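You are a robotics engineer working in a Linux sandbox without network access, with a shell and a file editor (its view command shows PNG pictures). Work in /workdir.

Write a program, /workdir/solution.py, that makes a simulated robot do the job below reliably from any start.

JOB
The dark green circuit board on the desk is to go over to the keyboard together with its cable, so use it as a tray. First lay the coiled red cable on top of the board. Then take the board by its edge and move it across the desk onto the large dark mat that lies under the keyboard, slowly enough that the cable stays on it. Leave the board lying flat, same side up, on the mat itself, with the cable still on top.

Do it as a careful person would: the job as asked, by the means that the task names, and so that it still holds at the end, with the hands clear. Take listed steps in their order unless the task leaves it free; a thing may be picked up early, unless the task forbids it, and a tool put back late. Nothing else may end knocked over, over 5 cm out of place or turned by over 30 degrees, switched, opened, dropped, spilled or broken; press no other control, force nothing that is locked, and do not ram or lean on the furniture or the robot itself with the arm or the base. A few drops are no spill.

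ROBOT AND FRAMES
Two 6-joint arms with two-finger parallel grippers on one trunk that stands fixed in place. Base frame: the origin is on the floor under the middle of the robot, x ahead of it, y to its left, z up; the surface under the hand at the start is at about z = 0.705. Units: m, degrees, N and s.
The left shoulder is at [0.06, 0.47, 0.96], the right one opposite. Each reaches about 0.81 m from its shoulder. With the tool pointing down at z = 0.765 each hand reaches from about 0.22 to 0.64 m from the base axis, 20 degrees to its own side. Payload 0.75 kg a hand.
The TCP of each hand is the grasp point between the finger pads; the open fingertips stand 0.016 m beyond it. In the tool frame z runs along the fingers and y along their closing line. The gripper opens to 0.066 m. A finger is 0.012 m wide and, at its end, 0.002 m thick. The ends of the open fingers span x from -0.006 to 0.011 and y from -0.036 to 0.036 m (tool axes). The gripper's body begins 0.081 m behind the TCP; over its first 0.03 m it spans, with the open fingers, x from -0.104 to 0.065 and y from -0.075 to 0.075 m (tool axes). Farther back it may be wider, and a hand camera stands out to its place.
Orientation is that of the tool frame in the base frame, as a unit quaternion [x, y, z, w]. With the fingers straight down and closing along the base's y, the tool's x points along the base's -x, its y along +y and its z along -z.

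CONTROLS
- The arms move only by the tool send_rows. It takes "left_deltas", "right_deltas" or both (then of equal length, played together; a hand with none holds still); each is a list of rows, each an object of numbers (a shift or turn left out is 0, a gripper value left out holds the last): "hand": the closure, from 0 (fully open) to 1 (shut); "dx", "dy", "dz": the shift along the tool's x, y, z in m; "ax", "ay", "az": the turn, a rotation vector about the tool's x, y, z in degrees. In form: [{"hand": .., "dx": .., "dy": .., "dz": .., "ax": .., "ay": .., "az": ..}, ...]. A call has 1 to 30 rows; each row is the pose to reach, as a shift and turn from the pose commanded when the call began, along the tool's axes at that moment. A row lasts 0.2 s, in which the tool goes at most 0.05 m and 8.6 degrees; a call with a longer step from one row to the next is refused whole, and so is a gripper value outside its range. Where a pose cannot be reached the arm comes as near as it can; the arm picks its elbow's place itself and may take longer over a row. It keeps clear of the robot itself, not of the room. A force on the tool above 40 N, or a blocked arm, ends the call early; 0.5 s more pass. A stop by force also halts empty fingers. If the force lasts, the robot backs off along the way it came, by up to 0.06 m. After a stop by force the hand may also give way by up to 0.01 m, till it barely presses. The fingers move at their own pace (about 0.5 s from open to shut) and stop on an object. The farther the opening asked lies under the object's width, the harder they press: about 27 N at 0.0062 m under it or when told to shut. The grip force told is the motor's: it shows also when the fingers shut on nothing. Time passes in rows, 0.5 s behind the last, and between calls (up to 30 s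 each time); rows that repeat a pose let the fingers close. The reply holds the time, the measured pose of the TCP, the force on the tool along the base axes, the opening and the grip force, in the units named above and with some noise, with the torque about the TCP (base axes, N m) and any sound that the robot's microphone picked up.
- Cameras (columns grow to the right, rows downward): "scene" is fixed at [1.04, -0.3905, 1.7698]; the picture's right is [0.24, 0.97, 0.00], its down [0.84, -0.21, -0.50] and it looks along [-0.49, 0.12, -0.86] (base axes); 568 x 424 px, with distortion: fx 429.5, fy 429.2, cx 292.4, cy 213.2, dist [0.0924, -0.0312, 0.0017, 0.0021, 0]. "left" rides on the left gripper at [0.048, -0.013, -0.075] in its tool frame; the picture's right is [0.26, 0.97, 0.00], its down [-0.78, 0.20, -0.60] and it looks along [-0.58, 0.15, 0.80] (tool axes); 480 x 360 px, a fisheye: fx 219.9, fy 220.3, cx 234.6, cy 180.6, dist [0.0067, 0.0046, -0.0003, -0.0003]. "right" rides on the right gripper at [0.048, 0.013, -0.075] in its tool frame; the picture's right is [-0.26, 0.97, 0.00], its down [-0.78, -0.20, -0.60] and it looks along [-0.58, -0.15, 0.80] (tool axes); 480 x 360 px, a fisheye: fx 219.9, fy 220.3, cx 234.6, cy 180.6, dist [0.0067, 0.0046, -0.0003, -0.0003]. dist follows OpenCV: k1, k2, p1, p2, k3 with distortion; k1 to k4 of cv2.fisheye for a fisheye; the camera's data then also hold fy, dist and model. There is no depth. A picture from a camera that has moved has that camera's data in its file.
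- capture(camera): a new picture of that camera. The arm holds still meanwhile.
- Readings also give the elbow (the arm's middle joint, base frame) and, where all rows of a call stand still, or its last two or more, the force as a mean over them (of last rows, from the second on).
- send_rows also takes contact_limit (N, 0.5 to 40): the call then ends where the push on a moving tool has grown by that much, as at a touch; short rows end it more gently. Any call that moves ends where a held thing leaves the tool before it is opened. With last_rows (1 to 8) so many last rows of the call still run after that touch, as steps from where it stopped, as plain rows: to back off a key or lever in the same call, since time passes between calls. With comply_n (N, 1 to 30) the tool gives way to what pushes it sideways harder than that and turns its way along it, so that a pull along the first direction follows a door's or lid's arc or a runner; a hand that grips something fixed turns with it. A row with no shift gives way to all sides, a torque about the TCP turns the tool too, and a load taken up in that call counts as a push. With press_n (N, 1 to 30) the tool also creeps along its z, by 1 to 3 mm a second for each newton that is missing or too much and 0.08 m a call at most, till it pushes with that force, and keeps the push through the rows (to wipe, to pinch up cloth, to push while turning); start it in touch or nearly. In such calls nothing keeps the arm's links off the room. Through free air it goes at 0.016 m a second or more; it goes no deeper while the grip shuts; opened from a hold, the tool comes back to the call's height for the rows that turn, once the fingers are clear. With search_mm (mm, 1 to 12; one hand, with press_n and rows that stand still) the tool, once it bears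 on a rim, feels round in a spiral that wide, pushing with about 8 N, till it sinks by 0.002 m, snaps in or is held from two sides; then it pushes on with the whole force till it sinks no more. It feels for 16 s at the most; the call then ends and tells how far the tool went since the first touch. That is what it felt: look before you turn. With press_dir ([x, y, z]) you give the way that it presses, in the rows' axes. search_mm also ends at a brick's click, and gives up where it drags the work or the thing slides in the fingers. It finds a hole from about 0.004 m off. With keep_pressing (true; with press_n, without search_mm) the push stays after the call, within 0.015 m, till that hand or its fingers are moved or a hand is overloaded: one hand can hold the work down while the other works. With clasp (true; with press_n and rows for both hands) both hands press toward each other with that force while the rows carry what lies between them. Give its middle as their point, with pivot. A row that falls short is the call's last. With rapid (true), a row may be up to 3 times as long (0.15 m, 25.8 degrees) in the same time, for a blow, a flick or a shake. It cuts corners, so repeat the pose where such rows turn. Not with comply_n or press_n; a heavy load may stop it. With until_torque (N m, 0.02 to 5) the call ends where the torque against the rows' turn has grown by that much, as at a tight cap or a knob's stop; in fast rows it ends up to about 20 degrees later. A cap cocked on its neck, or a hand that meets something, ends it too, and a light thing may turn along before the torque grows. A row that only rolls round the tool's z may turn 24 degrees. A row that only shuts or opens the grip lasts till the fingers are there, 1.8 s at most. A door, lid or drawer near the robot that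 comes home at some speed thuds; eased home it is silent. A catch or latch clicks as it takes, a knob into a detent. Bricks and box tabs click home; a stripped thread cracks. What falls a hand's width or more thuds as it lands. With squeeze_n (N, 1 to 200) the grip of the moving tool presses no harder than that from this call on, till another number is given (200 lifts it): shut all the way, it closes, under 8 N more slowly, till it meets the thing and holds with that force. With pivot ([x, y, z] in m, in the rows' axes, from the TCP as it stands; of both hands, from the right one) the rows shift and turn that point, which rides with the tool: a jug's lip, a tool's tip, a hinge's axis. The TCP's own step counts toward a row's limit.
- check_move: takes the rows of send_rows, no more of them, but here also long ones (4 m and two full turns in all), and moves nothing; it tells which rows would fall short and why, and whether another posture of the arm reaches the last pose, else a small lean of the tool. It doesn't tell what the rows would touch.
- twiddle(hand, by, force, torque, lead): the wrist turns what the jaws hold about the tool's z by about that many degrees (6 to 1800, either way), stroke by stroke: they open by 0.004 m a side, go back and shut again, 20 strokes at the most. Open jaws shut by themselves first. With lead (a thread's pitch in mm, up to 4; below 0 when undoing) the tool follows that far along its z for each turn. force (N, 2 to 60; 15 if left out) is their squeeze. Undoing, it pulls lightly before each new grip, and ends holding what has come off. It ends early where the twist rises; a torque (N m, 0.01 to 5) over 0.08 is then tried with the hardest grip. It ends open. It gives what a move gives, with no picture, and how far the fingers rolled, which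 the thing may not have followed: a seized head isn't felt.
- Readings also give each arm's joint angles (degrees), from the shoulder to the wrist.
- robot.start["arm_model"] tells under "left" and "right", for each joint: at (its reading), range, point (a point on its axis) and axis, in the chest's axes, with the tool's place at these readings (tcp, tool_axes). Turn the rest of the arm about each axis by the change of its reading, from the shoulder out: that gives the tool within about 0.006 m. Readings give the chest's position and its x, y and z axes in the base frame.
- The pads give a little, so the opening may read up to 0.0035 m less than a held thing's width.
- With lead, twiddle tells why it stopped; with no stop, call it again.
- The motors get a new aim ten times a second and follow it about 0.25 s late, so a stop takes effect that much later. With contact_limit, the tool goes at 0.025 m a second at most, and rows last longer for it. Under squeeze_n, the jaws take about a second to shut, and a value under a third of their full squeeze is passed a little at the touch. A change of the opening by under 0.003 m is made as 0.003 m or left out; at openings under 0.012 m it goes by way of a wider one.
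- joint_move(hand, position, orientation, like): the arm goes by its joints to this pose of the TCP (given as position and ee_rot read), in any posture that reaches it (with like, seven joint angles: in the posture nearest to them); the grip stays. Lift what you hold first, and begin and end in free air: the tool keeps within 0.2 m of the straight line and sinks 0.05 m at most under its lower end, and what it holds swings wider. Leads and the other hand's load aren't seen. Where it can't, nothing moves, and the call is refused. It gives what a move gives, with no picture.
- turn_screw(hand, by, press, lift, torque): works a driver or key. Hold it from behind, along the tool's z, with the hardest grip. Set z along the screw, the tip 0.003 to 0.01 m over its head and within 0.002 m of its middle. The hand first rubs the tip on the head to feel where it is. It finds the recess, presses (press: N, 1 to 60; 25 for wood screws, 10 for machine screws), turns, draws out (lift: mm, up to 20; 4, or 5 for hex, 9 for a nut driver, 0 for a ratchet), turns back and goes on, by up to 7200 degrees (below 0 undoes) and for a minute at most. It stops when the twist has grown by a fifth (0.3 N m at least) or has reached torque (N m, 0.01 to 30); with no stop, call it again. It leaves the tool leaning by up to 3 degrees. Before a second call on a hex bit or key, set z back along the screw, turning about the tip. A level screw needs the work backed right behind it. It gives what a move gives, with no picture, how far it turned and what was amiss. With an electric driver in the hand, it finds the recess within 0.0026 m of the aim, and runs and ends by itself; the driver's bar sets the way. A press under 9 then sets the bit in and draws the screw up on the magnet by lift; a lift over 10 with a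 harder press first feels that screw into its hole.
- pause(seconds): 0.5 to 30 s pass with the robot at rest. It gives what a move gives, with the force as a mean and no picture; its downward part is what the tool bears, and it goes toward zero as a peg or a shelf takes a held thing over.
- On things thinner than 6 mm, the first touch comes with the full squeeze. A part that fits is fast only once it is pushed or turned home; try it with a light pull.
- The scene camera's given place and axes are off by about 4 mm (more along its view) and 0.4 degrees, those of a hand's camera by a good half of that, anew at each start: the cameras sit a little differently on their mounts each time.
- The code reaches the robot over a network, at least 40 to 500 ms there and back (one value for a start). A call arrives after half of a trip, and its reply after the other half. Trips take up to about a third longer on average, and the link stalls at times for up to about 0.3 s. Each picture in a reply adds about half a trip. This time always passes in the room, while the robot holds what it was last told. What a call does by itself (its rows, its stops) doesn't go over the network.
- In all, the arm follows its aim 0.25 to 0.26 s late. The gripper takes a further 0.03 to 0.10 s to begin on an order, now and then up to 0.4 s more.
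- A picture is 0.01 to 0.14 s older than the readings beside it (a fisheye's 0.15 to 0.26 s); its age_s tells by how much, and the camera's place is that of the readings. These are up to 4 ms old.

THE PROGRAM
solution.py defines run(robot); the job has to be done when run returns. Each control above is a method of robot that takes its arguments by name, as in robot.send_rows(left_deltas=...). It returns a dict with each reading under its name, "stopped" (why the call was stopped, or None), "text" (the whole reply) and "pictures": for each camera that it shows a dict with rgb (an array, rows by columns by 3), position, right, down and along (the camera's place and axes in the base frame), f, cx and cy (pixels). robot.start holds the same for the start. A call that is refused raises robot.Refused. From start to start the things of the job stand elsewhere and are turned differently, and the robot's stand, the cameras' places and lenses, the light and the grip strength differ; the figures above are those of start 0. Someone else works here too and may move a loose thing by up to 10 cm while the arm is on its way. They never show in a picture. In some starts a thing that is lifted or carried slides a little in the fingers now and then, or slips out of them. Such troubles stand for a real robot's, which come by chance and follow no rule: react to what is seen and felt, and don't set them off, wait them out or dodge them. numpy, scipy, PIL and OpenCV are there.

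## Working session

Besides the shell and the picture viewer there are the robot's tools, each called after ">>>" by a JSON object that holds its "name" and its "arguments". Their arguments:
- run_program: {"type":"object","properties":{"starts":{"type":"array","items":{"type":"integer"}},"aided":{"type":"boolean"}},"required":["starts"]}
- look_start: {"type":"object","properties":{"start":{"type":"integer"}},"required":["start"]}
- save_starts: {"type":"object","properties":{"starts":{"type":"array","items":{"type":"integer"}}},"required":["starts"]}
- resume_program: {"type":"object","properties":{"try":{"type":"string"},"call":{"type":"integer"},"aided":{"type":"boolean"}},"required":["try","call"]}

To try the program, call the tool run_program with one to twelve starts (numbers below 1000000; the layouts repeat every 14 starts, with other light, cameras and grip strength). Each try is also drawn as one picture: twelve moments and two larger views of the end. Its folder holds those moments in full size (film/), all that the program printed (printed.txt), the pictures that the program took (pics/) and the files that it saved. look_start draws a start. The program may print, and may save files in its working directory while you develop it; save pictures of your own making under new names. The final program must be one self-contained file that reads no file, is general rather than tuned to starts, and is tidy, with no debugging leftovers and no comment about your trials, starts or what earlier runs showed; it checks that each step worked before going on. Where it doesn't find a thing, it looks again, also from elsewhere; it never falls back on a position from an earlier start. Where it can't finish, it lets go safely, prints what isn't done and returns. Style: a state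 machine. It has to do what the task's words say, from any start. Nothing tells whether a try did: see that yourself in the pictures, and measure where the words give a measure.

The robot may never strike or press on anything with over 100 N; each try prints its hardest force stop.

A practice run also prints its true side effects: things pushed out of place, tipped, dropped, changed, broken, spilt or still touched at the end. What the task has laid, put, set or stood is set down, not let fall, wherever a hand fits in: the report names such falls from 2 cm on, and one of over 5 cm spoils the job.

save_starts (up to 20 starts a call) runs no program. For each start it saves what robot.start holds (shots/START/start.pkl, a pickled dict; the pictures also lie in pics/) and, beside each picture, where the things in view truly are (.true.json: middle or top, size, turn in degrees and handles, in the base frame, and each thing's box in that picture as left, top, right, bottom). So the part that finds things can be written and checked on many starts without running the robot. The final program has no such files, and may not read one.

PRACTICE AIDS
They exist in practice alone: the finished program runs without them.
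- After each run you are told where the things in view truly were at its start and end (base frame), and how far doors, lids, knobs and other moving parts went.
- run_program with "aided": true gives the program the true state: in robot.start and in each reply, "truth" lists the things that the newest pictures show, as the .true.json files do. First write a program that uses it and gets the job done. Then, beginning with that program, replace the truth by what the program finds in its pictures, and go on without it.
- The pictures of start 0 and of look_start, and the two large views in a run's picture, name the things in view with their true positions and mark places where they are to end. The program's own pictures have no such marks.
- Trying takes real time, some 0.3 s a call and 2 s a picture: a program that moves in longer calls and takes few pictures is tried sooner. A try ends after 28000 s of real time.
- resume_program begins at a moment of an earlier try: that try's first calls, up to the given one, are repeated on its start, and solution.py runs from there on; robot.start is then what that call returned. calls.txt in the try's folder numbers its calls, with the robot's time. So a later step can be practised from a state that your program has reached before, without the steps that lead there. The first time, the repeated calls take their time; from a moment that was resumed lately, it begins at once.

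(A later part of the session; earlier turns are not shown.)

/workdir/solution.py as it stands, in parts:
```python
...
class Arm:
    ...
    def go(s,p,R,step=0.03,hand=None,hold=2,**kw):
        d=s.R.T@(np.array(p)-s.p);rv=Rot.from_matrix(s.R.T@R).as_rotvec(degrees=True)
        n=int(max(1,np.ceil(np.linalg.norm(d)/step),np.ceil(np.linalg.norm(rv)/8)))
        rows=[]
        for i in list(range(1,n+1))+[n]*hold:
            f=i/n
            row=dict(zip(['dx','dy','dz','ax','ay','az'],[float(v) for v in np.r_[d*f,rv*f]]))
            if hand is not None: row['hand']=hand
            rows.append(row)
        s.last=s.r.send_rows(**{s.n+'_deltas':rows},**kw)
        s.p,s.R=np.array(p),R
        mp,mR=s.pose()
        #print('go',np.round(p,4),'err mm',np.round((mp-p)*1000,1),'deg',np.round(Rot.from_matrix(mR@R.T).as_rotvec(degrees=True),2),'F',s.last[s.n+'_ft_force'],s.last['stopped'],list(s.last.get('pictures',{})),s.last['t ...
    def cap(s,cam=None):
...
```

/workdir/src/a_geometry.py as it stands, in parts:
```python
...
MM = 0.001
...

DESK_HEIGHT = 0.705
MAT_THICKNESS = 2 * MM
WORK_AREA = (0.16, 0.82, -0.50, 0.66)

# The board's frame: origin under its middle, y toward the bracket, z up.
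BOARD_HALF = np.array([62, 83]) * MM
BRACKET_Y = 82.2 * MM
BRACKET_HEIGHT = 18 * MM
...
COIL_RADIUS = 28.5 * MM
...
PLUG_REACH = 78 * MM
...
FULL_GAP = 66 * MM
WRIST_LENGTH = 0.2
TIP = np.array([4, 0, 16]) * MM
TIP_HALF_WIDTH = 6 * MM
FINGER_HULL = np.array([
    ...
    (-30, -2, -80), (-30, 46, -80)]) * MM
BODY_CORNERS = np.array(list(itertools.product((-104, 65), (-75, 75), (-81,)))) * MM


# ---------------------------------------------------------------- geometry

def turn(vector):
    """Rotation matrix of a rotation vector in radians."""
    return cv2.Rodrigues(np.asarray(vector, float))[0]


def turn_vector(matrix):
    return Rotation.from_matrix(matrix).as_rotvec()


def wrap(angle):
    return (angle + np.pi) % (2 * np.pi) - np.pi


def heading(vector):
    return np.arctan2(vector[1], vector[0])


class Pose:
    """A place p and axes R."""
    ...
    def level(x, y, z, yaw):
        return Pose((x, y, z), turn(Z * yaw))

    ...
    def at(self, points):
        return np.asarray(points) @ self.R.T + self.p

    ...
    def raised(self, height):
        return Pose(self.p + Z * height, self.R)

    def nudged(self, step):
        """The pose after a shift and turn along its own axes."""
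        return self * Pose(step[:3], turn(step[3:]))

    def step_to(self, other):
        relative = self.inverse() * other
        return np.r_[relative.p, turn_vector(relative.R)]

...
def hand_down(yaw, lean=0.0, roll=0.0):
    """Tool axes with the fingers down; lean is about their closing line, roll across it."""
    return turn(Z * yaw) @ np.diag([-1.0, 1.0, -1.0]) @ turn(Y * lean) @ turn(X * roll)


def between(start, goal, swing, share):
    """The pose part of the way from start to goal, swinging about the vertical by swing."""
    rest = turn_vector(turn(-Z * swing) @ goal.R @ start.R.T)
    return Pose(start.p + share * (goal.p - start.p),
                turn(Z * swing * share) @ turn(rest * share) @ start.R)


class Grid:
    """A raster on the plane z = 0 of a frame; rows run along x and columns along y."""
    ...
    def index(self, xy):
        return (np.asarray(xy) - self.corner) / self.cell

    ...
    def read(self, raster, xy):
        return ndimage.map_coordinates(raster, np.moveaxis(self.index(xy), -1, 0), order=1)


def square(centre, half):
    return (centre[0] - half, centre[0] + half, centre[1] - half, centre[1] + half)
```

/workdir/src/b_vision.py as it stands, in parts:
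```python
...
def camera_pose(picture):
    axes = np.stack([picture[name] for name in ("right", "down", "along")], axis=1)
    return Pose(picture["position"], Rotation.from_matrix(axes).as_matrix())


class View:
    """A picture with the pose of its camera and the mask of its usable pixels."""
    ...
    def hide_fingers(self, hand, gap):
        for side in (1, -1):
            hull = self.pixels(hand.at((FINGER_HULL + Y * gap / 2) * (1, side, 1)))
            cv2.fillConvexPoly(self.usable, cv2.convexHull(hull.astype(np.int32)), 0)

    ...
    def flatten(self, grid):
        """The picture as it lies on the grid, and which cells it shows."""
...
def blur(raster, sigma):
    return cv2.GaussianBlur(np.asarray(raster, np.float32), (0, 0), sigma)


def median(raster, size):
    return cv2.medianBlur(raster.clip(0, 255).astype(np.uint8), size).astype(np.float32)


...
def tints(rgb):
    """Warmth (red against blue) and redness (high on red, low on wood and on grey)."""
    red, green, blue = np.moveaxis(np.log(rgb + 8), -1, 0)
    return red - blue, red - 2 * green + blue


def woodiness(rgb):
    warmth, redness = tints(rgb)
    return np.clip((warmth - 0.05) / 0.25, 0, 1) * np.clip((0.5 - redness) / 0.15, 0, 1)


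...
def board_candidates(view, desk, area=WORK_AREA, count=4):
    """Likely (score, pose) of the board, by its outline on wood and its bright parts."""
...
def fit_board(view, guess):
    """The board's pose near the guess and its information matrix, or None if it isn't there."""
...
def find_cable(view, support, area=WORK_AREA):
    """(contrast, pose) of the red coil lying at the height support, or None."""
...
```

View /workdir/tmp/z.png

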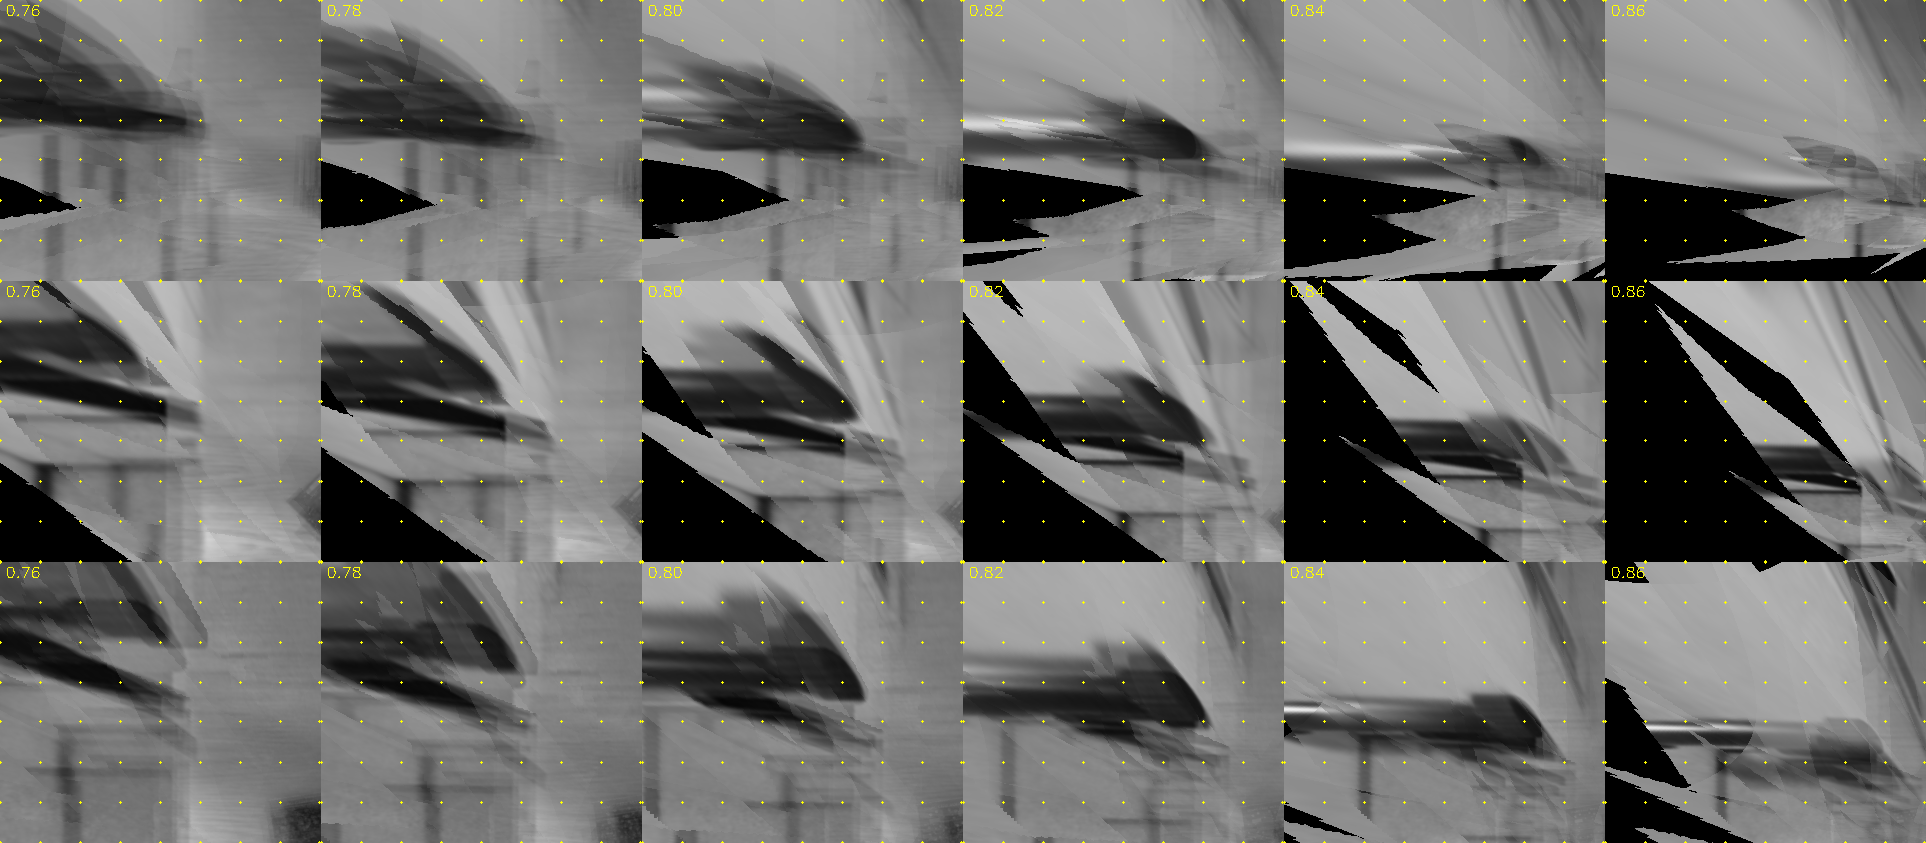

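```bash
cd /workdir; cat > src/c_map.py <<'E'
# ---------------------------------------------------------------- the desk and its mat

def outline(board):
    """Points round the board's edge, on the plane of the desk."""
    return board.at(BOARD_RIM)[:, :2]


def disc(radius):
    return cv2.getStructuringElement(cv2.MORPH_ELLIPSE, (2 * radius + 1, 2 * radius + 1))


def opened(mask, radius):
    return cv2.morphologyEx(mask.astype(np.uint8), cv2.MORPH_OPEN, disc(radius)) > 0


def largest_patch(mask):
    labels, count = ndimage.label(mask)
    return labels == 1 + np.bincount(labels.ravel(), minlength=2)[1:].argmax() if count else mask


class DeskMap:
    """Where the mat lies, which part of it the keyboard covers, and where the desk ends."""

    def __init__(self):
        self.grid = Grid(WORK_AREA, 2 * MM)
        self.warmth = np.full(self.grid.shape, np.nan)
        self.grooves = np.zeros(self.grid.shape)
        self.mat_depth = self.keyboard_distance = self.corner = None

    def update(self, views, desk, board):
        """Take in new pictures; what the board hides keeps its earlier values."""
        on_board = abs(board.inverse().at(self.grid.points())[..., :2]) < BOARD_HALF + 22 * MM
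        uncovered = ~on_board.all(axis=-1)
        warmth, grooves = np.full((2, *self.grid.shape), np.nan)
        for view in views:
            rgb, seen = view.flatten(Grid(WORK_AREA, self.grid.cell, Pose(Z * desk)))
            tint = median(128 + 128 * tints(blur(rgb, 1))[0], 7) / 128 - 1
            warmth = np.fmin(warmth, np.where(seen & uncovered, tint, np.nan))
            rgb, seen = view.flatten(Grid(WORK_AREA, self.grid.cell, Pose(Z * (desk + KEY_HEIGHT))))
            light = 40 * np.log(rgb.mean(axis=2) + 8)
            dips = (median(light, 11) - light).clip(0, 16) / 40 * seen * (woodiness(rgb) < 0.5)
            dips = blur(dips, 5) / blur(seen, 5).clip(0.5)
            grooves = np.fmax(grooves, np.where(seen & uncovered, dips, np.nan))
        self.warmth = np.where(np.isnan(warmth), self.warmth, warmth)
        self.grooves = np.where(np.isnan(grooves), self.grooves, grooves)
        return self.segment()

    def segment(self):
        cool = largest_patch(opened(self.warmth < -0.1, 5))
        if cool.sum() * self.grid.cell ** 2 < 0.03:
            return False
        mat = opened(self.warmth < np.median(self.warmth[cool]) + 0.14, 5)
        mat = ndimage.binary_fill_holes(largest_patch(mat))
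        keys = opened(mat & (self.grooves > 0.045), 7)
        if not keys.any():
            return False
        distance = ndimage.distance_transform_edt
        self.mat_depth = (distance(np.pad(mat, 1))[1:-1, 1:-1] - distance(~mat)) * self.grid.cell
        self.keyboard_distance = distance(~keys) * self.grid.cell - KEYBOARD_RIM
        wood = opened(self.warmth > 0.3, 5)
        border = self.grid.place(np.argwhere(mat & (distance(~wood) < 6)))
        if not len(border):
            return False
        side = np.percentile(border[:, 1], 80)
        self.corner = np.array([border[abs(border[:, 1] - side) < 0.015, 0].min(), side])
        return True

    def mat_margin(self, board):
        """How far the board stays inside the mat's edge; negative where it sticks out."""
        return self.grid.read(self.mat_depth, outline(board)).min()

    def keyboard_margin(self, board):
        return self.grid.read(self.keyboard_distance, outline(board)).min()

    def off_mat(self, board):
        return self.grid.read(self.mat_depth, outline(board)).max() < -5 * MM

    def front_margin(self, board):
        return outline(board)[:, 0].min() - self.corner[0]

    def headroom(self, hand):
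        """The room between the hand and the desk, the robot's own deck and the handlebar."""
        points = hand.at(HAND_POINTS)
        from_bar = points - np.r_[self.corner + HANDLEBAR_END[:2], DESK_HEIGHT + HANDLEBAR_END[2]]
        from_bar[:, 1] = from_bar[:, 1].clip(max=0)
        from_deck = np.maximum(points[:, 0] - DECK_FRONT, points[:, 2] - DECK_TOP)
        return min(np.sqrt((from_bar ** 2).sum(axis=1).min()) - HANDLEBAR_RADIUS, from_deck.min(),
                   hand.at(BODY_CORNERS)[:, 2].min() - DESK_HEIGHT - KEY_HEIGHT)


E
cat > src/d_arm.py <<'E'
# ---------------------------------------------------------------- the arms

class Setback(Exception):
    """A step did not work out."""


class Arm:
    """One arm, moved in true poses: joint offsets and joint friction are made up for."""

    JOINTS = [0, 1, 3, 4, 5, 6]
    SAG = np.radians([0, -0.42, 0, 0, 0, 0])
    FRICTION = np.radians([0.15, 0.92, 0.33, 0.1, 0.22, 0.25])
    DEAD_BAND = np.radians(0.06)

    def __init__(self, robot, name):
        self.robot, self.name = robot, name
        model = robot.start["arm_model"][name]
        chest = Pose(robot.start["chest position"], np.transpose(robot.start["chest axes"]))
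        self.zero = np.radians(model["at"])[self.JOINTS]
        self.limits = np.radians(model["range"])[self.JOINTS]
        self.pivots = chest.at(model["point"])[self.JOINTS]
        self.axes = (model["axis"] @ chest.R.T)[self.JOINTS]
        self.axes /= np.linalg.norm(self.axes, axis=1, keepdims=True)
        tool_axes = Rotation.from_matrix(np.transpose(model["tool_axes"])).as_matrix()
        self.tool = chest * Pose(model["tcp"], tool_axes)
        self.shoulder = self.pivots[1]
        self.mount = self.tool.inverse() * camera_pose(robot.start["pictures"][name])
        self.errors = np.zeros(12)
        self.lead = np.array([self.SAG - self.FRICTION, self.SAG + self.FRICTION])
        self.parked = False
        self.take_readings(robot.start)
        self.aim_here()

    def forward(self, joints, with_jacobian=False):
        R, shift = np.eye(3), np.zeros(3)
        axes, pivots = np.empty((2, 6, 3))
        for k, angle in enumerate(joints - self.zero):
            axes[k], pivots[k] = R @ self.axes[k], R @ self.pivots[k] + shift
            R = R @ turn(self.axes[k] * angle)
            shift = pivots[k] - R @ self.pivots[k]
        hand = Pose(shift, R) * self.tool
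        if with_jacobian:
            return hand, np.vstack([np.cross(axes, hand.p - pivots).T, axes.T])
        return hand

    def inverse(self, goal, joints):
        """The joint angles near the given ones that reach the goal, or None."""
        for _ in range(15):
            hand, jacobian = self.forward(joints, with_jacobian=True)
            error = np.r_[goal.p - hand.p, turn_vector(goal.R @ hand.R.T)]
            if abs(error).max() < 2e-5:
                return joints
            step = np.linalg.solve(jacobian.T @ jacobian + 1e-7 * np.eye(6), jacobian.T @ error)
            joints = joints + step / max(1.0, abs(step).max() / 0.3)
        return None

    def joints_at(self, read_pose):
        joints = self.inverse(read_pose, self.joints)
        return self.joints if joints is None else joints

    def take_readings(self, reply):
        self.read_pose = Pose(reply[self.name + "_position"],
                              Rotation.from_quat(reply[self.name + "_ee_rot"]).as_matrix())
        self.joints = np.radians(reply[self.name + "_joint angles"])[self.JOINTS]
        self.joints = self.joints_at(self.read_pose)
        self.gap = reply[self.name + "_finger_gap"]

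    def aim_here(self):
        self.aim, self.command = self.read_pose, self.joints

    @property
    def true_joints(self):
        return self.joints + self.errors[:6]

    @property
    def hand(self):
        return self.forward(self.true_joints)

    def camera(self, joints, errors):
        return self.forward(joints + errors[:6]).nudged(errors[6:]) * self.mount

    def view(self, picture):
        """The picture as a View, and the joint readings at which it was taken."""
        read_hand = camera_pose(picture) * self.mount.inverse()
        joints = self.joints_at(read_hand)
        view = View(picture, self.camera(joints, self.errors))
        view.hide_fingers(self.forward(joints + self.errors[:6]), self.gap)
        return view, joints

    def look(self):
        return self.view(self.robot.capture(camera=self.name)["pictures"][self.name])

    def posture(self, hand):
        """The wrist's distance and bearing from the shoulder, and the hand's twist."""
        wrist = hand.p - WRIST_LENGTH * hand.R[:, 2] - self.shoulder
        return np.sqrt(wrist @ wrist), heading(wrist), wrap(hand.yaw - heading(wrist))

    def line(self, start, goal, stride=25 * MM):
        """Poses, one for each row, on the straight way from start to goal."""
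        swing = sum(self.posture(goal)[1:]) - sum(self.posture(start)[1:])
        rest = np.linalg.norm(turn_vector(turn(-Z * swing) @ goal.R @ start.R.T))
        rows = int(max(np.linalg.norm(goal.p - start.p) / stride, (abs(swing) + rest) / 0.087)) + 1
        return [between(start, goal, swing, row / rows) for row in range(1, rows + 1)]

    def solve(self, poses, joints):
        """The joint angles along the poses, or None if the arm can't follow them."""
        path = []
        for pose in poses:
            before, joints = joints, self.inverse(pose, joints)
            if (joints is None or abs(joints - before).max() > 0.45
                    or (joints < self.limits[:, 0] + 0.1).any()
                    or (joints > self.limits[:, 1] - 0.1).any()):
                return None
            path.append(joints)
        return path

    def can_follow(self, poses):
        return self.solve(self.line(self.hand, poses[0]) + poses[1:], self.true_joints) is not None

    def send(self, aims, gap=None):
        rows = []
        for aim in aims:
            step = self.aim.step_to(aim)
            row = dict(zip(("dx", "dy", "dz", "ax", "ay", "az"),
                           map(float, np.r_[step[:3], np.degrees(step[3:])])))
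            if gap is not None:
                row["hand"] = float(np.clip(1 - gap / FULL_GAP, 0, 1))
            rows.append(row)
        reply = self.robot.send_rows(**{self.name + "_deltas": rows})
        self.take_readings(reply)
        self.aim = aims[-1]
        if reply["stopped"]:
            self.aim_here()
            raise Setback(f"the {self.name} arm was stopped: {reply['stopped']}")

    def follow(self, poses, gap=None, free=True):
        """Pass through the poses; in free air, learn how far each joint trails its command."""
        path = self.solve(poses, self.true_joints)
        if path is None:
            raise Setback(f"the {self.name} arm can't reach that far")
        self.parked = False
        reached, command, rising = self.joints, self.command, np.full(6, -1)
        commands = []
        for wanted in path - self.errors[:6]:
            moving = abs(wanted - reached) > self.DEAD_BAND
            rising = np.where(moving, wanted > reached, rising)
            command = np.where(moving, wanted + self.lead[rising, range(6)], command)
            reached = np.where(moving, wanted, reached)
            commands.append(command)
        commands += [command] * 2
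        for part in np.array_split(commands, -(-len(commands) // 30)):
            self.send([self.forward(joints) for joints in part], gap)
            self.command = part[-1]
        if free:
            for k in np.flatnonzero(rising >= 0):
                usual = self.SAG[k] + self.FRICTION[k] * (2 * rising[k] - 1)
                lead = self.lead[rising[k], k] + 0.6 * (reached[k] - self.joints[k])
                self.lead[rising[k], k] = np.clip(lead, usual - 0.015, usual + 0.015)

    def move(self, goal, gap=None, stride=25 * MM, free=True):
        self.follow(self.line(self.hand, goal, stride), gap, free)

    def miss(self, goal):
        """How far the fingertips are from where the goal has them."""
        return self.hand.at(TIP) - goal.at(TIP)

    def settle(self, goal, tolerance=1.2 * MM):
        for _ in range(3):
            if np.linalg.norm(self.miss(goal)) < tolerance:
                return
            self.move(goal)

    def set_gap(self, gap):
        self.send([self.aim] * 3, gap)

    def rise(self, height):
        """Straight up to at least that height."""
        hand = self.hand
        if hand.p[2] < height - 0.01:
            self.move(hand.raised(height - hand.p[2]), stride=15 * MM)

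    def looking_at(self, point, distance, twist=0.0, tilt=0.0):
        """A pose within easy reach that points the hand at a place on the desk."""
        bearing = heading(point - self.shoulder)
        for tilt in np.arange(tilt, 0.9, 0.05):
            R = turn(Z * bearing) @ turn(-Y * tilt) @ hand_down(twist)
            hand = Pose(point - distance * R[:, 2], R)
            hand = hand.raised(max(0.0, TRAVEL_HEIGHT - hand.p[2]))
            if self.posture(hand)[0] < EASY_REACH + 0.015:
                break
        return hand


class Estimator:
    """A Kalman filter over the arms' errors, the desk's height and the board's pose."""

    ARM_SPREAD = np.r_[np.radians([1, 1, 1.2, 3, 3, 3]), [2 * MM] * 3, np.radians([0.25] * 3)]
    SIGHTING_SPREAD = np.r_[[0.5 * MM] * 3, np.radians([0.15] * 3)]
    DESK, BOARD = 24, slice(25, 31)

    def __init__(self, arms):
        self.slots = {arm: slice(12 * k, 12 * k + 12) for k, arm in enumerate(arms)}
        self.mean = np.r_[np.zeros(24), DESK_HEIGHT, np.zeros(6)]
        self.covariance = np.diag(np.r_[self.ARM_SPREAD, self.ARM_SPREAD, 3 * MM, np.ones(6)] ** 2)
        self.board_known = False

    @property
    def desk(self):
        return self.mean[self.DESK]

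    def board(self, state):
        x, y, lift, roll, pitch, yaw = state[self.BOARD]
        return Pose((x, y, state[self.DESK] + lift), turn(Z * yaw) @ turn((roll, pitch, 0)))

    def forget_board(self):
        self.board_known = False

    def sight(self, arm, joints, seen, information, on_wood):
        """Take in a sighting of the board; gives its pose, or None if it doesn't lie flat."""
        in_camera = arm.camera(joints, arm.errors).inverse() * seen
        noise = np.linalg.inv(information + np.eye(6)) + np.diag(self.SIGHTING_SPREAD ** 2)

        def misfit(state):
            camera = arm.camera(joints, state[self.slots[arm]])
            return in_camera.step_to(camera.inverse() * self.board(state))

        if not (self.board_known and self.correct(self.mean, self.covariance, misfit, noise)):
            lift, tilt = (0.0, 0.001) if on_wood else (MAT_THICKNESS / 2, 0.01)
            mean, covariance = self.mean.copy(), self.covariance.copy()
            mean[self.BOARD] = (*seen.p[:2], lift, 0, 0, seen.yaw)
            covariance[self.BOARD] = covariance[:, self.BOARD] = 0
            covariance[self.BOARD, self.BOARD] = np.diag([0.3, 0.3, lift + 1e-4, tilt, tilt, 1]) ** 2
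            self.board_known = self.correct(mean, covariance, misfit, noise)
        return self.board(self.mean) if self.board_known else None

    def correct(self, prior, covariance, misfit, noise):
        state = prior
        for _ in range(3):
            error = misfit(state)
            slopes = np.transpose([misfit(state + step) - error
                                   for step in 1e-6 * np.eye(len(state))]) / 1e-6
            surprise = error + slopes @ (prior - state)
            weight = np.linalg.inv(slopes @ covariance @ slopes.T + noise)
            gain = covariance @ slopes.T @ weight
            state = prior - gain @ surprise
        if surprise @ weight @ surprise > 35:
            return False
        covariance = covariance - gain @ slopes @ covariance
        self.mean, self.covariance = state, (covariance + covariance.T) / 2
        for arm, slot in self.slots.items():
            arm.errors = state[slot]
        return True


E
python3 - <<'E'
p='/workdir/src/a_geometry.py'
s=open(p).read()
s=s.replace('''DESK_HEIGHT = 0.705
MAT_THICKNESS = 2 * MM
WORK_AREA = (0.16, 0.82, -0.50, 0.66)
''','''# The workplace. A handlebar overhangs the desk's left end; its place is given from the
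# mat's front left corner.
DESK_HEIGHT = 0.705
WORK_AREA = (0.16, 0.82, -0.50, 0.66)
MAT_THICKNESS = 2 * MM
KEY_HEIGHT = 22 * MM
KEYBOARD_RIM = 40 * MM
HANDLEBAR_END = np.array([0.28, 0.465, 0.12])
HANDLEBAR_RADIUS = 20 * MM
DECK_FRONT, DECK_TOP = 0.175, 0.835
TRAVEL_HEIGHT = 0.885
''')
s=s.replace('''BRACKET_Y =''','''BOARD_RIM = np.array([(x, y, 0) for x in np.linspace(-1, 1, 5) for y in np.linspace(-1, 1, 7)
                      if max(abs(x), abs(y)) == 1]) * (*BOARD_HALF, 0)
BRACKET_Y =''')
s=s.replace('''WRIST_LENGTH = 0.2
''','''WRIST_LENGTH = 0.2
EASY_REACH, FULL_REACH = 0.54, 0.592
''')
s=s.replace('''(-75, 75), (-81,)))) * MM
''','''(-75, 75), (-81,)))) * MM
HAND_POINTS = np.array(
    list(itertools.product(np.linspace(-104, 65, 7), np.linspace(-75, 75, 5), (-81, -110, -140)))
    + list(itertools.product((-25, 25), (-65, 0, 65), (-45,))) + [(0, -35, 16), (0, 35, 16)]) * MM
''')
open(p,'w').write(s)
E
cat > src/e_plan.py <<'E'
# ---------------------------------------------------------------- planning

CABLE_GAP = 28 * MM
BRACKET_GAP = 14 * MM
CARRY_HEIGHT = 13 * MM
CABLE_HOVER = 30 * MM
LEANS = np.radians([0, -10, 10, -20, 20, -30])

# Places for the cable in the board's frame: clear of the bracket and of the tall parts.
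CABLE_SEATS = [(0.0, Pose.level(0, 10 * MM, 5 * MM, -np.pi / 2)),
               (1.5, Pose.level(0, -28 * MM, 5 * MM, np.pi / 2))]


def pinch(point, depth, gap, yaw, lean, roll=0.0):
    """The hand with its lowest fingertip at the point's height and its jaws round the point."""
    R = hand_down(yaw, lean, roll)
    dip = TIP_HALF_WIDTH * abs(np.sin(lean)) + gap / 2 * abs(np.sin(roll))
    middle = point + Z * (dip - depth * R[2, 2])
    return Pose(middle - R @ (TIP - Z * depth), R)


def cable_grips():
    """(cost, hand in the cable's frame): across the coil's wall, away from strap and leads."""
    for angle, flip, lean in itertools.product(np.radians(range(65, 201, 15)), (0, np.pi), LEANS):
        point = np.array([COIL_RADIUS * np.cos(angle), COIL_RADIUS * np.sin(angle), 2 * MM])
        cost = ((angle - 1.4) / 1.5) ** 2 + (lean / 0.2) ** 2
        yield cost, pinch(point, 3 * MM, CABLE_GAP, angle - np.pi / 2 + flip, lean)


def bracket_grips(rolls=(0,), offsets=(0,)):
    """(cost, hand in the board's frame): across the bracket along the board's edge."""
    for flip, lean, roll, offset in itertools.product((0, np.pi), LEANS, np.radians(rolls), offsets):
        cost = (lean / 0.25) ** 2 + (roll / 0.2) ** 2 + (offset / 0.03) ** 2
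        point = np.array([offset, BRACKET_Y, 3.5 * MM])
        yield cost, pinch(point, 6 * MM, BRACKET_GAP, flip, lean, roll)


def lies_on(cable, board):
    """Whether the cable lies well within the board and leaves the bracket free."""
    cable = board.inverse() * cable
    plugs = cable.at(X * PLUG_REACH)
    return (abs(cable.p[0]) < 30 * MM and -50 * MM < cable.p[1] < 30 * MM
            and abs(plugs[0]) < BOARD_HALF[0] and -BOARD_HALF[1] - 0.01 < plugs[1] < 68 * MM)


class Planner:
    """Chooses the arm, the grip and the way for each of the two things."""

    def __init__(self, arms, desk_map):
        self.arms, self.map = arms, desk_map

    def strain(self, arm, hand):
        """How awkward a pose is for the arm; infinite where it is ruled out."""
        reach, _, twist = arm.posture(hand)
        if reach > FULL_REACH or abs(twist) > 2.8:
            return np.inf
        room = self.map.headroom(hand)
        if room < -5 * MM:
            return np.inf
        return ((max(0, reach - EASY_REACH) / 0.02) ** 2 + (twist / 2) ** 2
                + (max(0, 0.03 - room) / 0.012) ** 2)

    def holds(self, arm, thing, grips):
        """(cost, grip) for those of the grips that the arm can take on the thing."""
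        rated = [(cost + self.strain(arm, thing * grip), grip) for cost, grip in grips]
        return [hold for hold in rated if hold[0] < np.inf]

    def passable(self, arm, hands):
        above = hands[0].raised(TRAVEL_HEIGHT - hands[0].p[2])
        return (all(self.strain(arm, hand) < np.inf for hand in hands)
                and arm.can_follow([above] + arm.line(above, hands[0]) + hands[1:]))

    def cable_way(self, cable, board):
        """(arm, grip, seat on the board) for bringing the cable over."""
        options = []
        for arm in self.arms:
            for cost, grip in self.holds(arm, cable, cable_grips()):
                outer_finger = (cable * grip).at(TIP) * 1.8 - cable.p * 0.8
                spare = (abs(board.inverse().at(outer_finger)[:2]) - BOARD_HALF).max()
                cost += 3 * (abs(spare) < 0.015) + 2 * arm.parked
                for seat_cost, seat in CABLE_SEATS:
                    strain = self.strain(arm, board * seat * grip)
                    options.append((cost + seat_cost + strain, arm, grip, seat))
        for cost, arm, grip, seat in sorted(options, key=lambda option: option[0])[:40]:
            start, end = (cable * grip).raised(CABLE_HOVER), (board * seat * grip).raised(CABLE_HOVER)
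            if cost < np.inf and self.passable(arm, [start] + arm.line(start, end)):
                return arm, grip, seat
        raise Setback("no arm reaches both the cable and the board")

    def places(self, desk, step, area):
        for xy in Grid(area, step).places().reshape(-1, 2):
            for yaw in np.radians(range(0, 360, 15)):
                yield Pose.level(*xy, desk, yaw)

    def mat_places(self, desk):
        """(cost, pose) of the best places on the free mat."""
        front, side = self.map.corner
        room = np.minimum(self.map.mat_depth, self.map.keyboard_distance)
        rated = []
        for board in self.places(desk + MAT_THICKNESS, 0.01, (front, front + 0.4, side - 0.35, side)):
            if room[tuple(self.map.grid.index(board.p[:2]).astype(int).clip(
                    0, np.subtract(room.shape, 1)))] > BOARD_HALF[0] + 0.01:
                margin = self.map.grid.read(room, outline(board)).min()
                if margin > 0.012:
                    rated.append(((max(0, 0.03 - margin) / 0.006) ** 2, board))
        return sorted(rated, key=lambda place: place[0])[:400]

    def relay_places(self, desk, taker):
        """(cost, pose) of places on the way from which the other arm can take the board on."""
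        front = self.map.corner[0]
        grips, rated = list(bracket_grips()), []
        for board in self.places(desk + MAT_THICKNESS / 2, 0.025,
                                 (front + 0.08, front + 0.18, -0.1, 0.175)):
            if self.map.front_margin(board) > 0.015 and self.map.keyboard_margin(board) > 0.02:
                holds = self.holds(taker, board, grips)
                if holds:
                    cost = min(cost for cost, _ in holds) + (not self.map.off_mat(board))
                    rated.append((cost, board))
        return sorted(rated, key=lambda place: place[0])[:400]

    @staticmethod
    def swing(arm, start, end):
        return sum(arm.posture(end)[1:]) - sum(arm.posture(start)[1:])

    @staticmethod
    def route(start, end, swing, turning):
        """Slow steps of the board; it turns only over the given share of the way."""
        knots = [(0, 0), (turning[0], 0), (turning[1], 1), (1, 1)]
        length, route = np.linalg.norm(end.p - start.p), [start]
        for before, after in zip(knots, knots[1:]):
            shift, turned = np.subtract(after, before)
            rows = int(np.ceil((shift * length + turned * abs(swing) * BRACKET_Y) / (10 * MM)))
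            rows = max(rows, int(np.ceil(turned * abs(swing) / 0.07)))
            for along, round_ in np.linspace(before, after, rows + 1)[1:]:
                route.append(Pose.level(*(start.p + along * (end.p - start.p)),
                                        start.yaw + round_ * swing))
        return route

    def carry_way(self, arm, board, places):
        """(cost, arm, grip, route) of the best way for this arm to one of the places."""
        options = []
        for hold_cost, grip in self.holds(arm, board, bracket_grips()):
            for place_cost, place in places:
                cost = hold_cost + place_cost + self.strain(arm, place * grip)
                if cost < np.inf:
                    swing = self.swing(arm, board * grip, place * grip)
                    options.append((cost + (swing / 2.5) ** 2, grip, place, swing))
        least_room = min(self.map.keyboard_margin(board), 0.01)
        for cost, grip, place, swing in sorted(options, key=lambda option: option[0])[:300:3]:
            for turning in ((0.2, 0.75), (0.0, 0.6), (0.45, 0.85), (0.0, 1.0)):
                route = self.route(board, place, swing, turning)
                if (min(map(self.map.keyboard_margin, route)) >= least_room - MM
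                        and self.passable(arm, [step * grip for step in route])):
                    return cost, arm, grip, route
        return None

    def slide_way(self, arm, board):
        """A way to draw a far board nearer, with a slanted grip that doesn't lift it."""
        toward = np.array([self.map.corner[0] + 0.15, np.clip(board.p[1], 0.15, 0.3), board.p[2]])
        shift = toward - board.p
        place = Pose(board.p + shift * min(1.0, 0.14 / np.linalg.norm(shift)), board.R)
        route = self.route(board, place, 0.0, (0.0, 1.0))
        grips = bracket_grips(rolls=range(-35, 36, 5), offsets=np.array([-45, -22, 0, 22, 45]) * MM)
        for cost, grip in sorted(self.holds(arm, board, grips), key=lambda hold: hold[0])[:40]:
            if self.passable(arm, [step * grip for step in route]):
                return cost, arm, grip, route
        return None

    def board_way(self, board, desk):
        """(arm, grip, route, lift) for the board's next leg toward the mat."""
        left, right = self.arms
        places = self.mat_places(desk)
        if not places:
            raise Setback("no free place is seen on the mat")
        ways = [way for way in (self.carry_way(arm, board, places) for arm in self.arms) if way]
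        if not any(arm is right or cost < 6 for cost, arm, _, _ in ways):
            relay = self.carry_way(left, board, self.relay_places(desk, right))
            if relay:
                ways.append((relay[0] + 4, *relay[1:]))
        if ways:
            return (*min(ways, key=lambda way: way[0])[1:], CARRY_HEIGHT)
        way = self.slide_way(left, board)
        if way is None:
            raise Setback("no arm reaches the board's bracket")
        return (*way[1:], 0.0)


E
cat > src/f_job.py <<'E'
# ---------------------------------------------------------------- the job

class Job:
    """The state machine: each state is a method that returns the next one."""

    MAX_SETBACKS = 12
    MAX_INSPECTIONS = 20

    def __init__(self, robot):
        self.robot = robot
        self.left, self.right = self.arms = Arm(robot, "left"), Arm(robot, "right")
        self.estimator = Estimator(self.arms)
        self.map = DeskMap()
        self.planner = Planner(self.arms, self.map)
        self.arm = self.left
        self.calibrated = set()
        self.board = self.cable = None
        self.grip = self.seat = self.route = self.lift = None
        self.holding = None
        self.lies_flat = self.cable_laid = self.board_delivered = False
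        self.inspections = 0

    def run(self):
        state, setbacks = self.survey, 0
        while state:
            try:
                state = state()
            except (Setback, self.robot.Refused) as trouble:
                print(f"{state.__name__}: {trouble}")
                setbacks += 1
                if setbacks > self.MAX_SETBACKS + 3:
                    break
                state = self.recover if setbacks < self.MAX_SETBACKS else self.finish
        if not self.cable_laid:
            print("Not done: the cable was not seen lying on the board.")
        if not self.board_delivered:
            print("Not done: the board was not seen lying flat on the mat.")
        if self.cable_laid and self.board_delivered:
            print("Done: the board lies on the mat with the cable on top.")

    # ---- moving about

    def travel(self, goal, gap=None):
        """Go to the goal by way of the height at which nothing is in the way."""
        arm = self.arm
        arm.rise(TRAVEL_HEIGHT)
        above = goal.raised(max(0.0, TRAVEL_HEIGHT - goal.p[2]))
        arm.follow(arm.line(arm.hand, above) + arm.line(above, goal), gap)

    def park(self, arm):
        if not arm.parked:
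            arm.rise(TRAVEL_HEIGHT)
            place = (0.34, 0.36 * np.sign(arm.shoulder[1]), 0.98)
            arm.move(Pose(place, hand_down(0)), gap=FULL_GAP)
            arm.parked = True

    def use(self, arm):
        """Make this the working arm, with the other out of its way."""
        self.park(self.left if arm is self.right else self.right)
        self.arm = arm

    def nearest_arm(self, point):
        distance = {arm: np.linalg.norm(point - arm.shoulder) for arm in self.arms}
        distance[self.arm] -= 0.15
        return min(self.arms, key=distance.get)

    # ---- looking

    def scene(self):
        picture = self.robot.capture(camera="scene")["pictures"]["scene"]
        return View(picture, camera_pose(picture))

    def sight_board(self, view, joints, search=True):
        """Find the board in a hand's picture and calibrate on it; tells if it was there."""
        desk = self.estimator.desk
        fit = self.board and fit_board(view, self.board)
        if not fit and search:
            guesses = (guess for _, guess in board_candidates(view, desk))
            fit = next(filter(None, (fit_board(view, guess) for guess in guesses)), None)
        if not fit:
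            return False
        on_wood = self.map.corner is None or self.map.off_mat(fit[0])
        board = self.estimator.sight(self.arm, joints, *fit, on_wood)
        self.lies_flat = board is not None
        self.board = board or fit[0]
        return True

    def board_leads(self):
        """Places at which to look for the board, the most likely first."""
        if self.board:
            yield self.board.p
        for _, guess in board_candidates(self.scene(), self.estimator.desk, count=2):
            yield guess.p
        yield from self.search_pattern()

    def search_pattern(self):
        for y, x in itertools.product((0.3, 0.1, -0.12), (0.38, 0.55)):
            yield np.array([x, y, self.estimator.desk])

    def look_at(self, point, twist=0.0, tilt=0.0, distance=0.17):
        point = np.clip(point, (0.3, -0.3, 0), (0.7, 0.5, 1))
        self.travel(self.arm.looking_at(point, distance, twist, tilt), gap=FULL_GAP)
        return self.arm.look()

    def locate_board(self):
        """Look at the board from above; gives the picture."""
        for point in self.board_leads():
            self.use(self.nearest_arm(point))
            for _ in range(2):
                view, joints = self.look_at(point, twist=-heading(point - self.arm.shoulder) / 2)
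                if not self.sight_board(view, joints):
                    break
                if np.linalg.norm(self.board.p[:2] - point[:2]) < 0.04:
                    return self.arm.view(view.picture)[0]
                point = self.board.p
        raise Setback("the board is not found")

    def calibrate(self):
        """See the board with the wrist in several postures, once for each arm."""
        if self.arm not in self.calibrated:
            seen = [self.sight_board(*self.look_at(self.board.p, twist, tilt))
                    for twist, tilt in ((-1.0, 0.0), (1.0, 0.3), (0.0, 0.5))]
            if sum(seen) < 2:
                raise Setback("the board is not seen well enough to calibrate on it")
            self.calibrated.add(self.arm)

    def map_desk(self):
        """Map the mat and the keyboard with the working hand, or else with the other one."""
        for arm in (self.arm, self.left if self.arm is self.right else self.right):
            self.use(arm)
            side = 0.0 if self.map.corner is None else self.map.corner[1]
            views = []
            for x in (0.33, 0.45, 0.57):
                point = np.array([x, side - 0.11, self.estimator.desk])
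                views.append(self.look_at(point, -heading(point - arm.shoulder), distance=0.23)[0])
            if self.map.update(views, self.estimator.desk, self.board):
                return
        raise Setback("the mat and the keyboard are not found")

    def sight_cable(self, view, area=WORK_AREA):
        """The cable's pose in this picture, on the desk or on the board, or None."""
        found = find_cable(view, self.estimator.desk, area)
        if found and (abs(self.board.inverse().at(found[1].p)[:2]) < BOARD_HALF).all():
            found = find_cable(view, self.board.p[2] + 4 * MM, square(found[1].p, 0.08))
        return found[1] if found and found[0] > 0.2 else None

    def cable_leads(self):
        if self.cable:
            yield self.cable.p
        found = find_cable(self.scene(), self.estimator.desk)
        if found:
            yield found[1].p
        yield from self.search_pattern()

    def locate_cable(self):
        for point in self.cable_leads():
            self.use(self.nearest_arm(point))
            for _ in range(2):
                cable = self.sight_cable(self.look_at(point, -heading(point - self.arm.shoulder))[0])
                if not cable:
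                    break
                if np.linalg.norm(cable.p[:2] - point[:2]) < 0.03:
                    return cable
                point = cable.p
        raise Setback("the cable is not found")

    def board_in_hand(self):
        """Measure the grip anew from the hand's picture; tells if the board is still held."""
        hand = self.arm.hand
        fit = fit_board(self.arm.look()[0], hand * self.grip.inverse())
        if not fit:
            return False
        self.grip = fit[0].inverse() * hand
        x, y, z = self.grip.at(TIP)
        return abs(x) < BOARD_HALF[0] and abs(y - BRACKET_Y) < 7 * MM and z < BRACKET_HEIGHT - 5 * MM

    # ---- states

    def survey(self):
        """Get a first idea of where things are, calibrate and map the desk."""
        pictures = self.robot.start["pictures"]
        views = [View(pictures["scene"], camera_pose(pictures["scene"])),
                 self.left.view(pictures["left"])[0]]
        candidates = [board_candidates(view, DESK_HEIGHT)[0] for view in views]
        self.board = max(candidates, key=lambda candidate: candidate[0])[1]
        found = [found for found in (find_cable(view, DESK_HEIGHT) for view in views) if found]
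        self.cable = max(found, key=lambda found: found[0])[1] if found else None
        return self.inspect

    def inspect(self):
        """See how things stand and choose what is to be done next."""
        self.inspections += 1
        if self.inspections > self.MAX_INSPECTIONS:
            return self.finish
        self.cable_laid = self.board_delivered = False
        view = self.locate_board()
        if self.map.corner is None:
            self.calibrate()
            self.map_desk()
        cable = self.sight_cable(view, square(self.board.p, 0.13))
        self.cable = cable or self.cable
        self.cable_laid = bool(cable) and lies_on(cable, self.board)
        self.board_delivered = (self.lies_flat and self.map.mat_margin(self.board) > 5 * MM
                                and self.map.keyboard_margin(self.board) > 0)
        if not self.cable_laid:
            return self.take_cable
        return self.finish if self.board_delivered else self.take_board

    def take_cable(self):
        self.cable = self.locate_cable()
        arm, self.grip, self.seat = self.planner.cable_way(self.cable, self.board)
        self.use(arm)
        self.calibrate()
        self.travel((self.cable * self.grip).raised(0.06), gap=FULL_GAP)
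        for height in (CABLE_HOVER, 0.0, None):
            cable = self.sight_cable(arm.look()[0], square(self.cable.p, 0.08))
            allowed = {CABLE_HOVER: 0.02, 0.0: 0.008, None: 0.007}[height]
            if not cable or np.linalg.norm(cable.p[:2] - self.cable.p[:2]) > allowed:
                raise Setback("the cable is no longer where it was")
            if height is not None:
                self.cable = Pose(cable.p, self.cable.R)
                goal = (self.cable * self.grip).raised(height)
                if not height:
                    arm.set_gap(CABLE_GAP)
                arm.move(goal, stride=10 * MM, free=height > 0)
        if arm.miss(goal)[2] > 2 * MM:
            arm.move(goal, free=False)
        if np.linalg.norm(arm.miss(goal)) > 6 * MM:
            raise Setback("the fingers did not get down round the coil")
        self.holding = "cable"
        self.grip = self.cable.inverse() * arm.hand
        arm.set_gap(0.0)
        arm.move(arm.hand.raised(CABLE_HOVER), stride=8 * MM, free=False)
        if arm.gap < 2 * MM:
            self.holding = None
            raise Setback("the cable is not in the hand")
        return self.lay_cable

    def lay_cable(self):
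        arm = self.arm
        for _ in range(4):
            goal = self.board * self.seat * self.grip
            arm.move(goal.raised(CABLE_HOVER - 5 * MM), stride=15 * MM)
            if arm.gap < 2 * MM:
                self.holding = None
                raise Setback("the cable has slipped out")
            if not self.sight_board(*arm.look()):
                raise Setback("the board is not under the cable")
            goal = self.board * self.seat * self.grip
            if np.linalg.norm(arm.miss(goal)[:2]) < 8 * MM:
                break
        else:
            raise Setback("the cable can't be brought over the board")
        arm.move(goal, stride=5 * MM, free=False)
        self.cable = self.board * self.seat
        self.let_go(CABLE_GAP)
        return self.inspect

    def take_board(self):
        if self.inspections > 1:
            self.map_desk()
        arm, self.grip, self.route, self.lift = self.planner.board_way(self.board, self.estimator.desk)
        self.use(arm)
        self.calibrate()
        self.travel((self.board * self.grip).raised(0.06), gap=FULL_GAP)
        for height in (22 * MM, 0.0):
            if (not self.sight_board(*arm.look(), search=False)
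                    or np.linalg.norm(self.board.p[:2] - self.route[0].p[:2]) > 0.02):
                raise Setback("the board is no longer where it was")
            goal = (self.board * self.grip).raised(height)
            if not height:
                arm.set_gap(BRACKET_GAP)
                arm.settle(goal.raised(22 * MM), tolerance=2 * MM)
            arm.move(goal, stride=6 * MM, free=height > 0)
        if arm.miss(goal)[2] > 1.5 * MM:
            arm.move(goal, free=False)
        seen = self.sight_board(*arm.look(), search=False)
        miss = self.board.R.T @ arm.miss(self.board * self.grip)
        if not seen or abs(miss[0]) > 0.012 or abs(miss[1]) > 5 * MM or miss[2] > 4 * MM:
            raise Setback("the fingers did not get down round the bracket")
        self.holding = "board"
        self.grip = self.board.inverse() * arm.hand
        arm.set_gap(0.0)
        return self.move_board

    def move_board(self):
        arm = self.arm
        self.estimator.forget_board()
        start = self.board
        legs = [[start.raised(self.lift * share) for share in (0.25, 0.5, 0.75, 1)]]
        steps = [step.raised(self.lift) for step in self.route[1:]]
        legs += np.array_split(steps, -(-len(steps) // 16))
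        for leg in legs:
            self.board = leg[-1]
            arm.follow([step * self.grip for step in leg], free=False)
            if not self.board_in_hand():
                raise Setback("the board is not held well")
        self.board = self.route[-1]
        arm.move((self.board * self.grip).raised(-MM), stride=3 * MM, free=False)
        self.let_go(BRACKET_GAP)
        return self.inspect

    def let_go(self, gap):
        self.arm.set_gap(gap)
        self.holding = None
        self.estimator.forget_board()
        self.arm.move(self.arm.hand.raised(CABLE_HOVER), stride=8 * MM, free=False)

    def put_down(self):
        """Set down whatever may be in the hand where it is, and get clear of it."""
        if self.holding:
            hand = self.arm.hand
            thing = hand * self.grip.inverse()
            drop = thing.p[2] - self.estimator.desk - MAT_THICKNESS
            self.arm.move(hand.raised(-max(0.0, drop)), stride=5 * MM, free=False)
            if self.holding == "cable":
                self.cable = thing
            else:
                self.board = Pose.level(*thing.p[:2], self.estimator.desk, thing.yaw)
            self.let_go(CABLE_GAP if self.holding == "cable" else BRACKET_GAP)

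    def recover(self):
        self.put_down()
        self.estimator.forget_board()
        return self.inspect

    def finish(self):
        self.put_down()
        self.park(self.arm)
        return None


def run(robot):
    Job(robot).run()
E
cat > src/z_dev.py <<'E'


# ======== development only
import pickle as _pk, sys as _sys, traceback as _tb
np.set_printoptions(precision=1, suppress=True, linewidth=200)
class _Proxy:
    def __init__(s, robot):
        s._r = robot; s.start = robot.start; s.Refused = robot.Refused; s.truth = robot.start.get('truth'); s.n = 0; s.t = 0; s.log = []
    def __getattr__(s, k):
        f = getattr(s._r, k)
        def g(**kw):
            r = f(**kw); s.n += 1
            if r.get('truth') is not None: s.truth = r['truth']
            if 'time' in r: s.t = r['time']
            if r.get('stopped'): print('   STOP', r['text'][:400])
            s.last = r
            return r
        return g
def _fmt(p): return '(%.1f %.1f %.1f yaw %.1f tilt %.1f)' % (*(p.p * 1000), np.degrees(p.yaw), np.degrees(p.tilt))
def _truth(px):
    if not px.truth: return ''
    return ' T:' + ' '.join('%s %s y%.0f t%.0f z%s' % (t['name'][:4], t['centre'], t['yaw'], t['tilt'], t['foot_top_z']) for t in px.truth if t['name'] in ('sound card', 'coiled cable'))
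def _wrap(cls, name, after):
    f = getattr(cls, name)
    def g(self, *a, **k):
        r = f(self, *a, **k); after(self, r, *a, **k); return r
    g.__name__ = name
    setattr(cls, name, g)
def _state(name):
    f = getattr(Job, name)
    def g(self):
        print('== %s call %d t %.0f' % (name, self.robot.n, self.robot.t)); return f(self)
    g.__name__ = name
    setattr(Job, name, g)
for _n in ('survey', 'inspect', 'take_cable', 'lay_cable', 'take_board', 'move_board', 'recover', 'finish'): _state(_n)
def _fol(s, r, poses, gap=None, free=True):
    if poses[-1].p[2] < 0.8 or _V:
        h = s.hand
        print('  %3d %s to %s miss %s rot %s F %s gap %.1f' % (s.robot.n, s.name[0], _fmt(poses[-1]), s.miss(poses[-1]) * 1000, np.degrees(turn_vector(h.R @ poses[-1].R.T)), s.robot.last[s.name + '_ft_force'], s.gap * 1000))
_V = False
_wrap(Arm, 'follow', _fol)
_wrap(Arm, 'set_gap', lambda s, r, gap: print('  %3d gap %.1f -> %.1f force %s hand %s' % (s.robot.n, gap * 1000, s.gap * 1000, s.robot.last[s.name + '_finger_force'], _fmt(s.hand))))
_wrap(Job, 'sight_board', lambda s, r, *a, **k: print('  %3d board' % s.robot.n, r, s.lies_flat, s.board and _fmt(s.board), 'desk %.1f' % (s.estimator.desk * 1000), np.degrees(s.arm.errors[:6]), s.arm.errors[6:9] * 1000, _truth(s.robot)))
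_wrap(Job, 'sight_cable', lambda s, r, *a, **k: print('  %3d cable' % s.robot.n, r and _fmt(r), r and ('rel ' + _fmt(s.board.inverse() * r))))
_wrap(Job, 'board_in_hand', lambda s, r: print('  %3d inhand' % s.robot.n, r, 'tip', s.grip.at(TIP) * 1000, 'board', _fmt(s.arm.hand * s.grip.inverse()), 'rot', np.degrees(turn_vector(turn(-Z * (s.arm.hand * s.grip.inverse()).yaw) @ (s.arm.hand * s.grip.inverse()).R)), _truth(s.robot)))
def _map(s, r, views, desk, board):
    print('  map', r, s.corner is not None and s.corner * 1000)
    if s.mat_depth is not None:
        im = np.stack([np.nan_to_num(128 + 200 * s.warmth, nan=0)] * 3, -1).clip(0, 255)
        im[..., 1] += 70 * (s.mat_depth > 0); im[..., 2] += 90 * (s.keyboard_distance < 0) + s.grooves * 600
        _map.k = getattr(_map, 'k', 0) + 1
        cv2.imwrite('map%d.png' % _map.k, im.clip(0, 255).astype(np.uint8)[::-1, ::-1])
_wrap(DeskMap, 'update', _map)
_wrap(Planner, 'board_way', lambda s, r, board, desk: print('  way', r[0].name, 'grip', _fmt(r[1]), 'to', _fmt(r[2][-1]), 'rows', len(r[2]), 'lift', r[3], 'reach %.3f %.3f' % (r[0].posture(r[2][0] * r[1])[0], r[0].posture(r[2][-1] * r[1])[0]), 'margins %.0f %.0f' % (s.map.mat_margin(r[2][-1]) * 1000, s.map.keyboard_margin(r[2][-1]) * 1000), 'room %.0f' % (1000 * min(s.map.headroom(b * r[1]) for b in r[2]))))
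_wrap(Planner, 'cable_way', lambda s, r, cable, board: print('  cable way', r[0].name, 'grip', _fmt(r[1]), 'seat', _fmt(r[2]), 'reach %.3f %.3f' % (r[0].posture(cable * r[1])[0], r[0].posture(board * r[2] * r[1])[0])))
def run(robot):
    job = Job(_Proxy(robot))
    job.run()
    if job.board and job.map.corner is not None:
        print('end board', _fmt(job.board), 'margins %.0f %.0f' % (job.map.mat_margin(job.board) * 1000, job.map.keyboard_margin(job.board) * 1000), 'leads', np.degrees(job.left.lead), np.degrees(job.right.lead))
E
cat > build.sh <<'E'
cd /workdir; cat src/[a-f]_*.py > main.py
if [ "$1" = final ]; then cp main.py solution.py; else cat main.py src/z_dev.py > solution.py; fi
python3 -c "import solution"
E
sh build.sh
```

```text
(no output)
```

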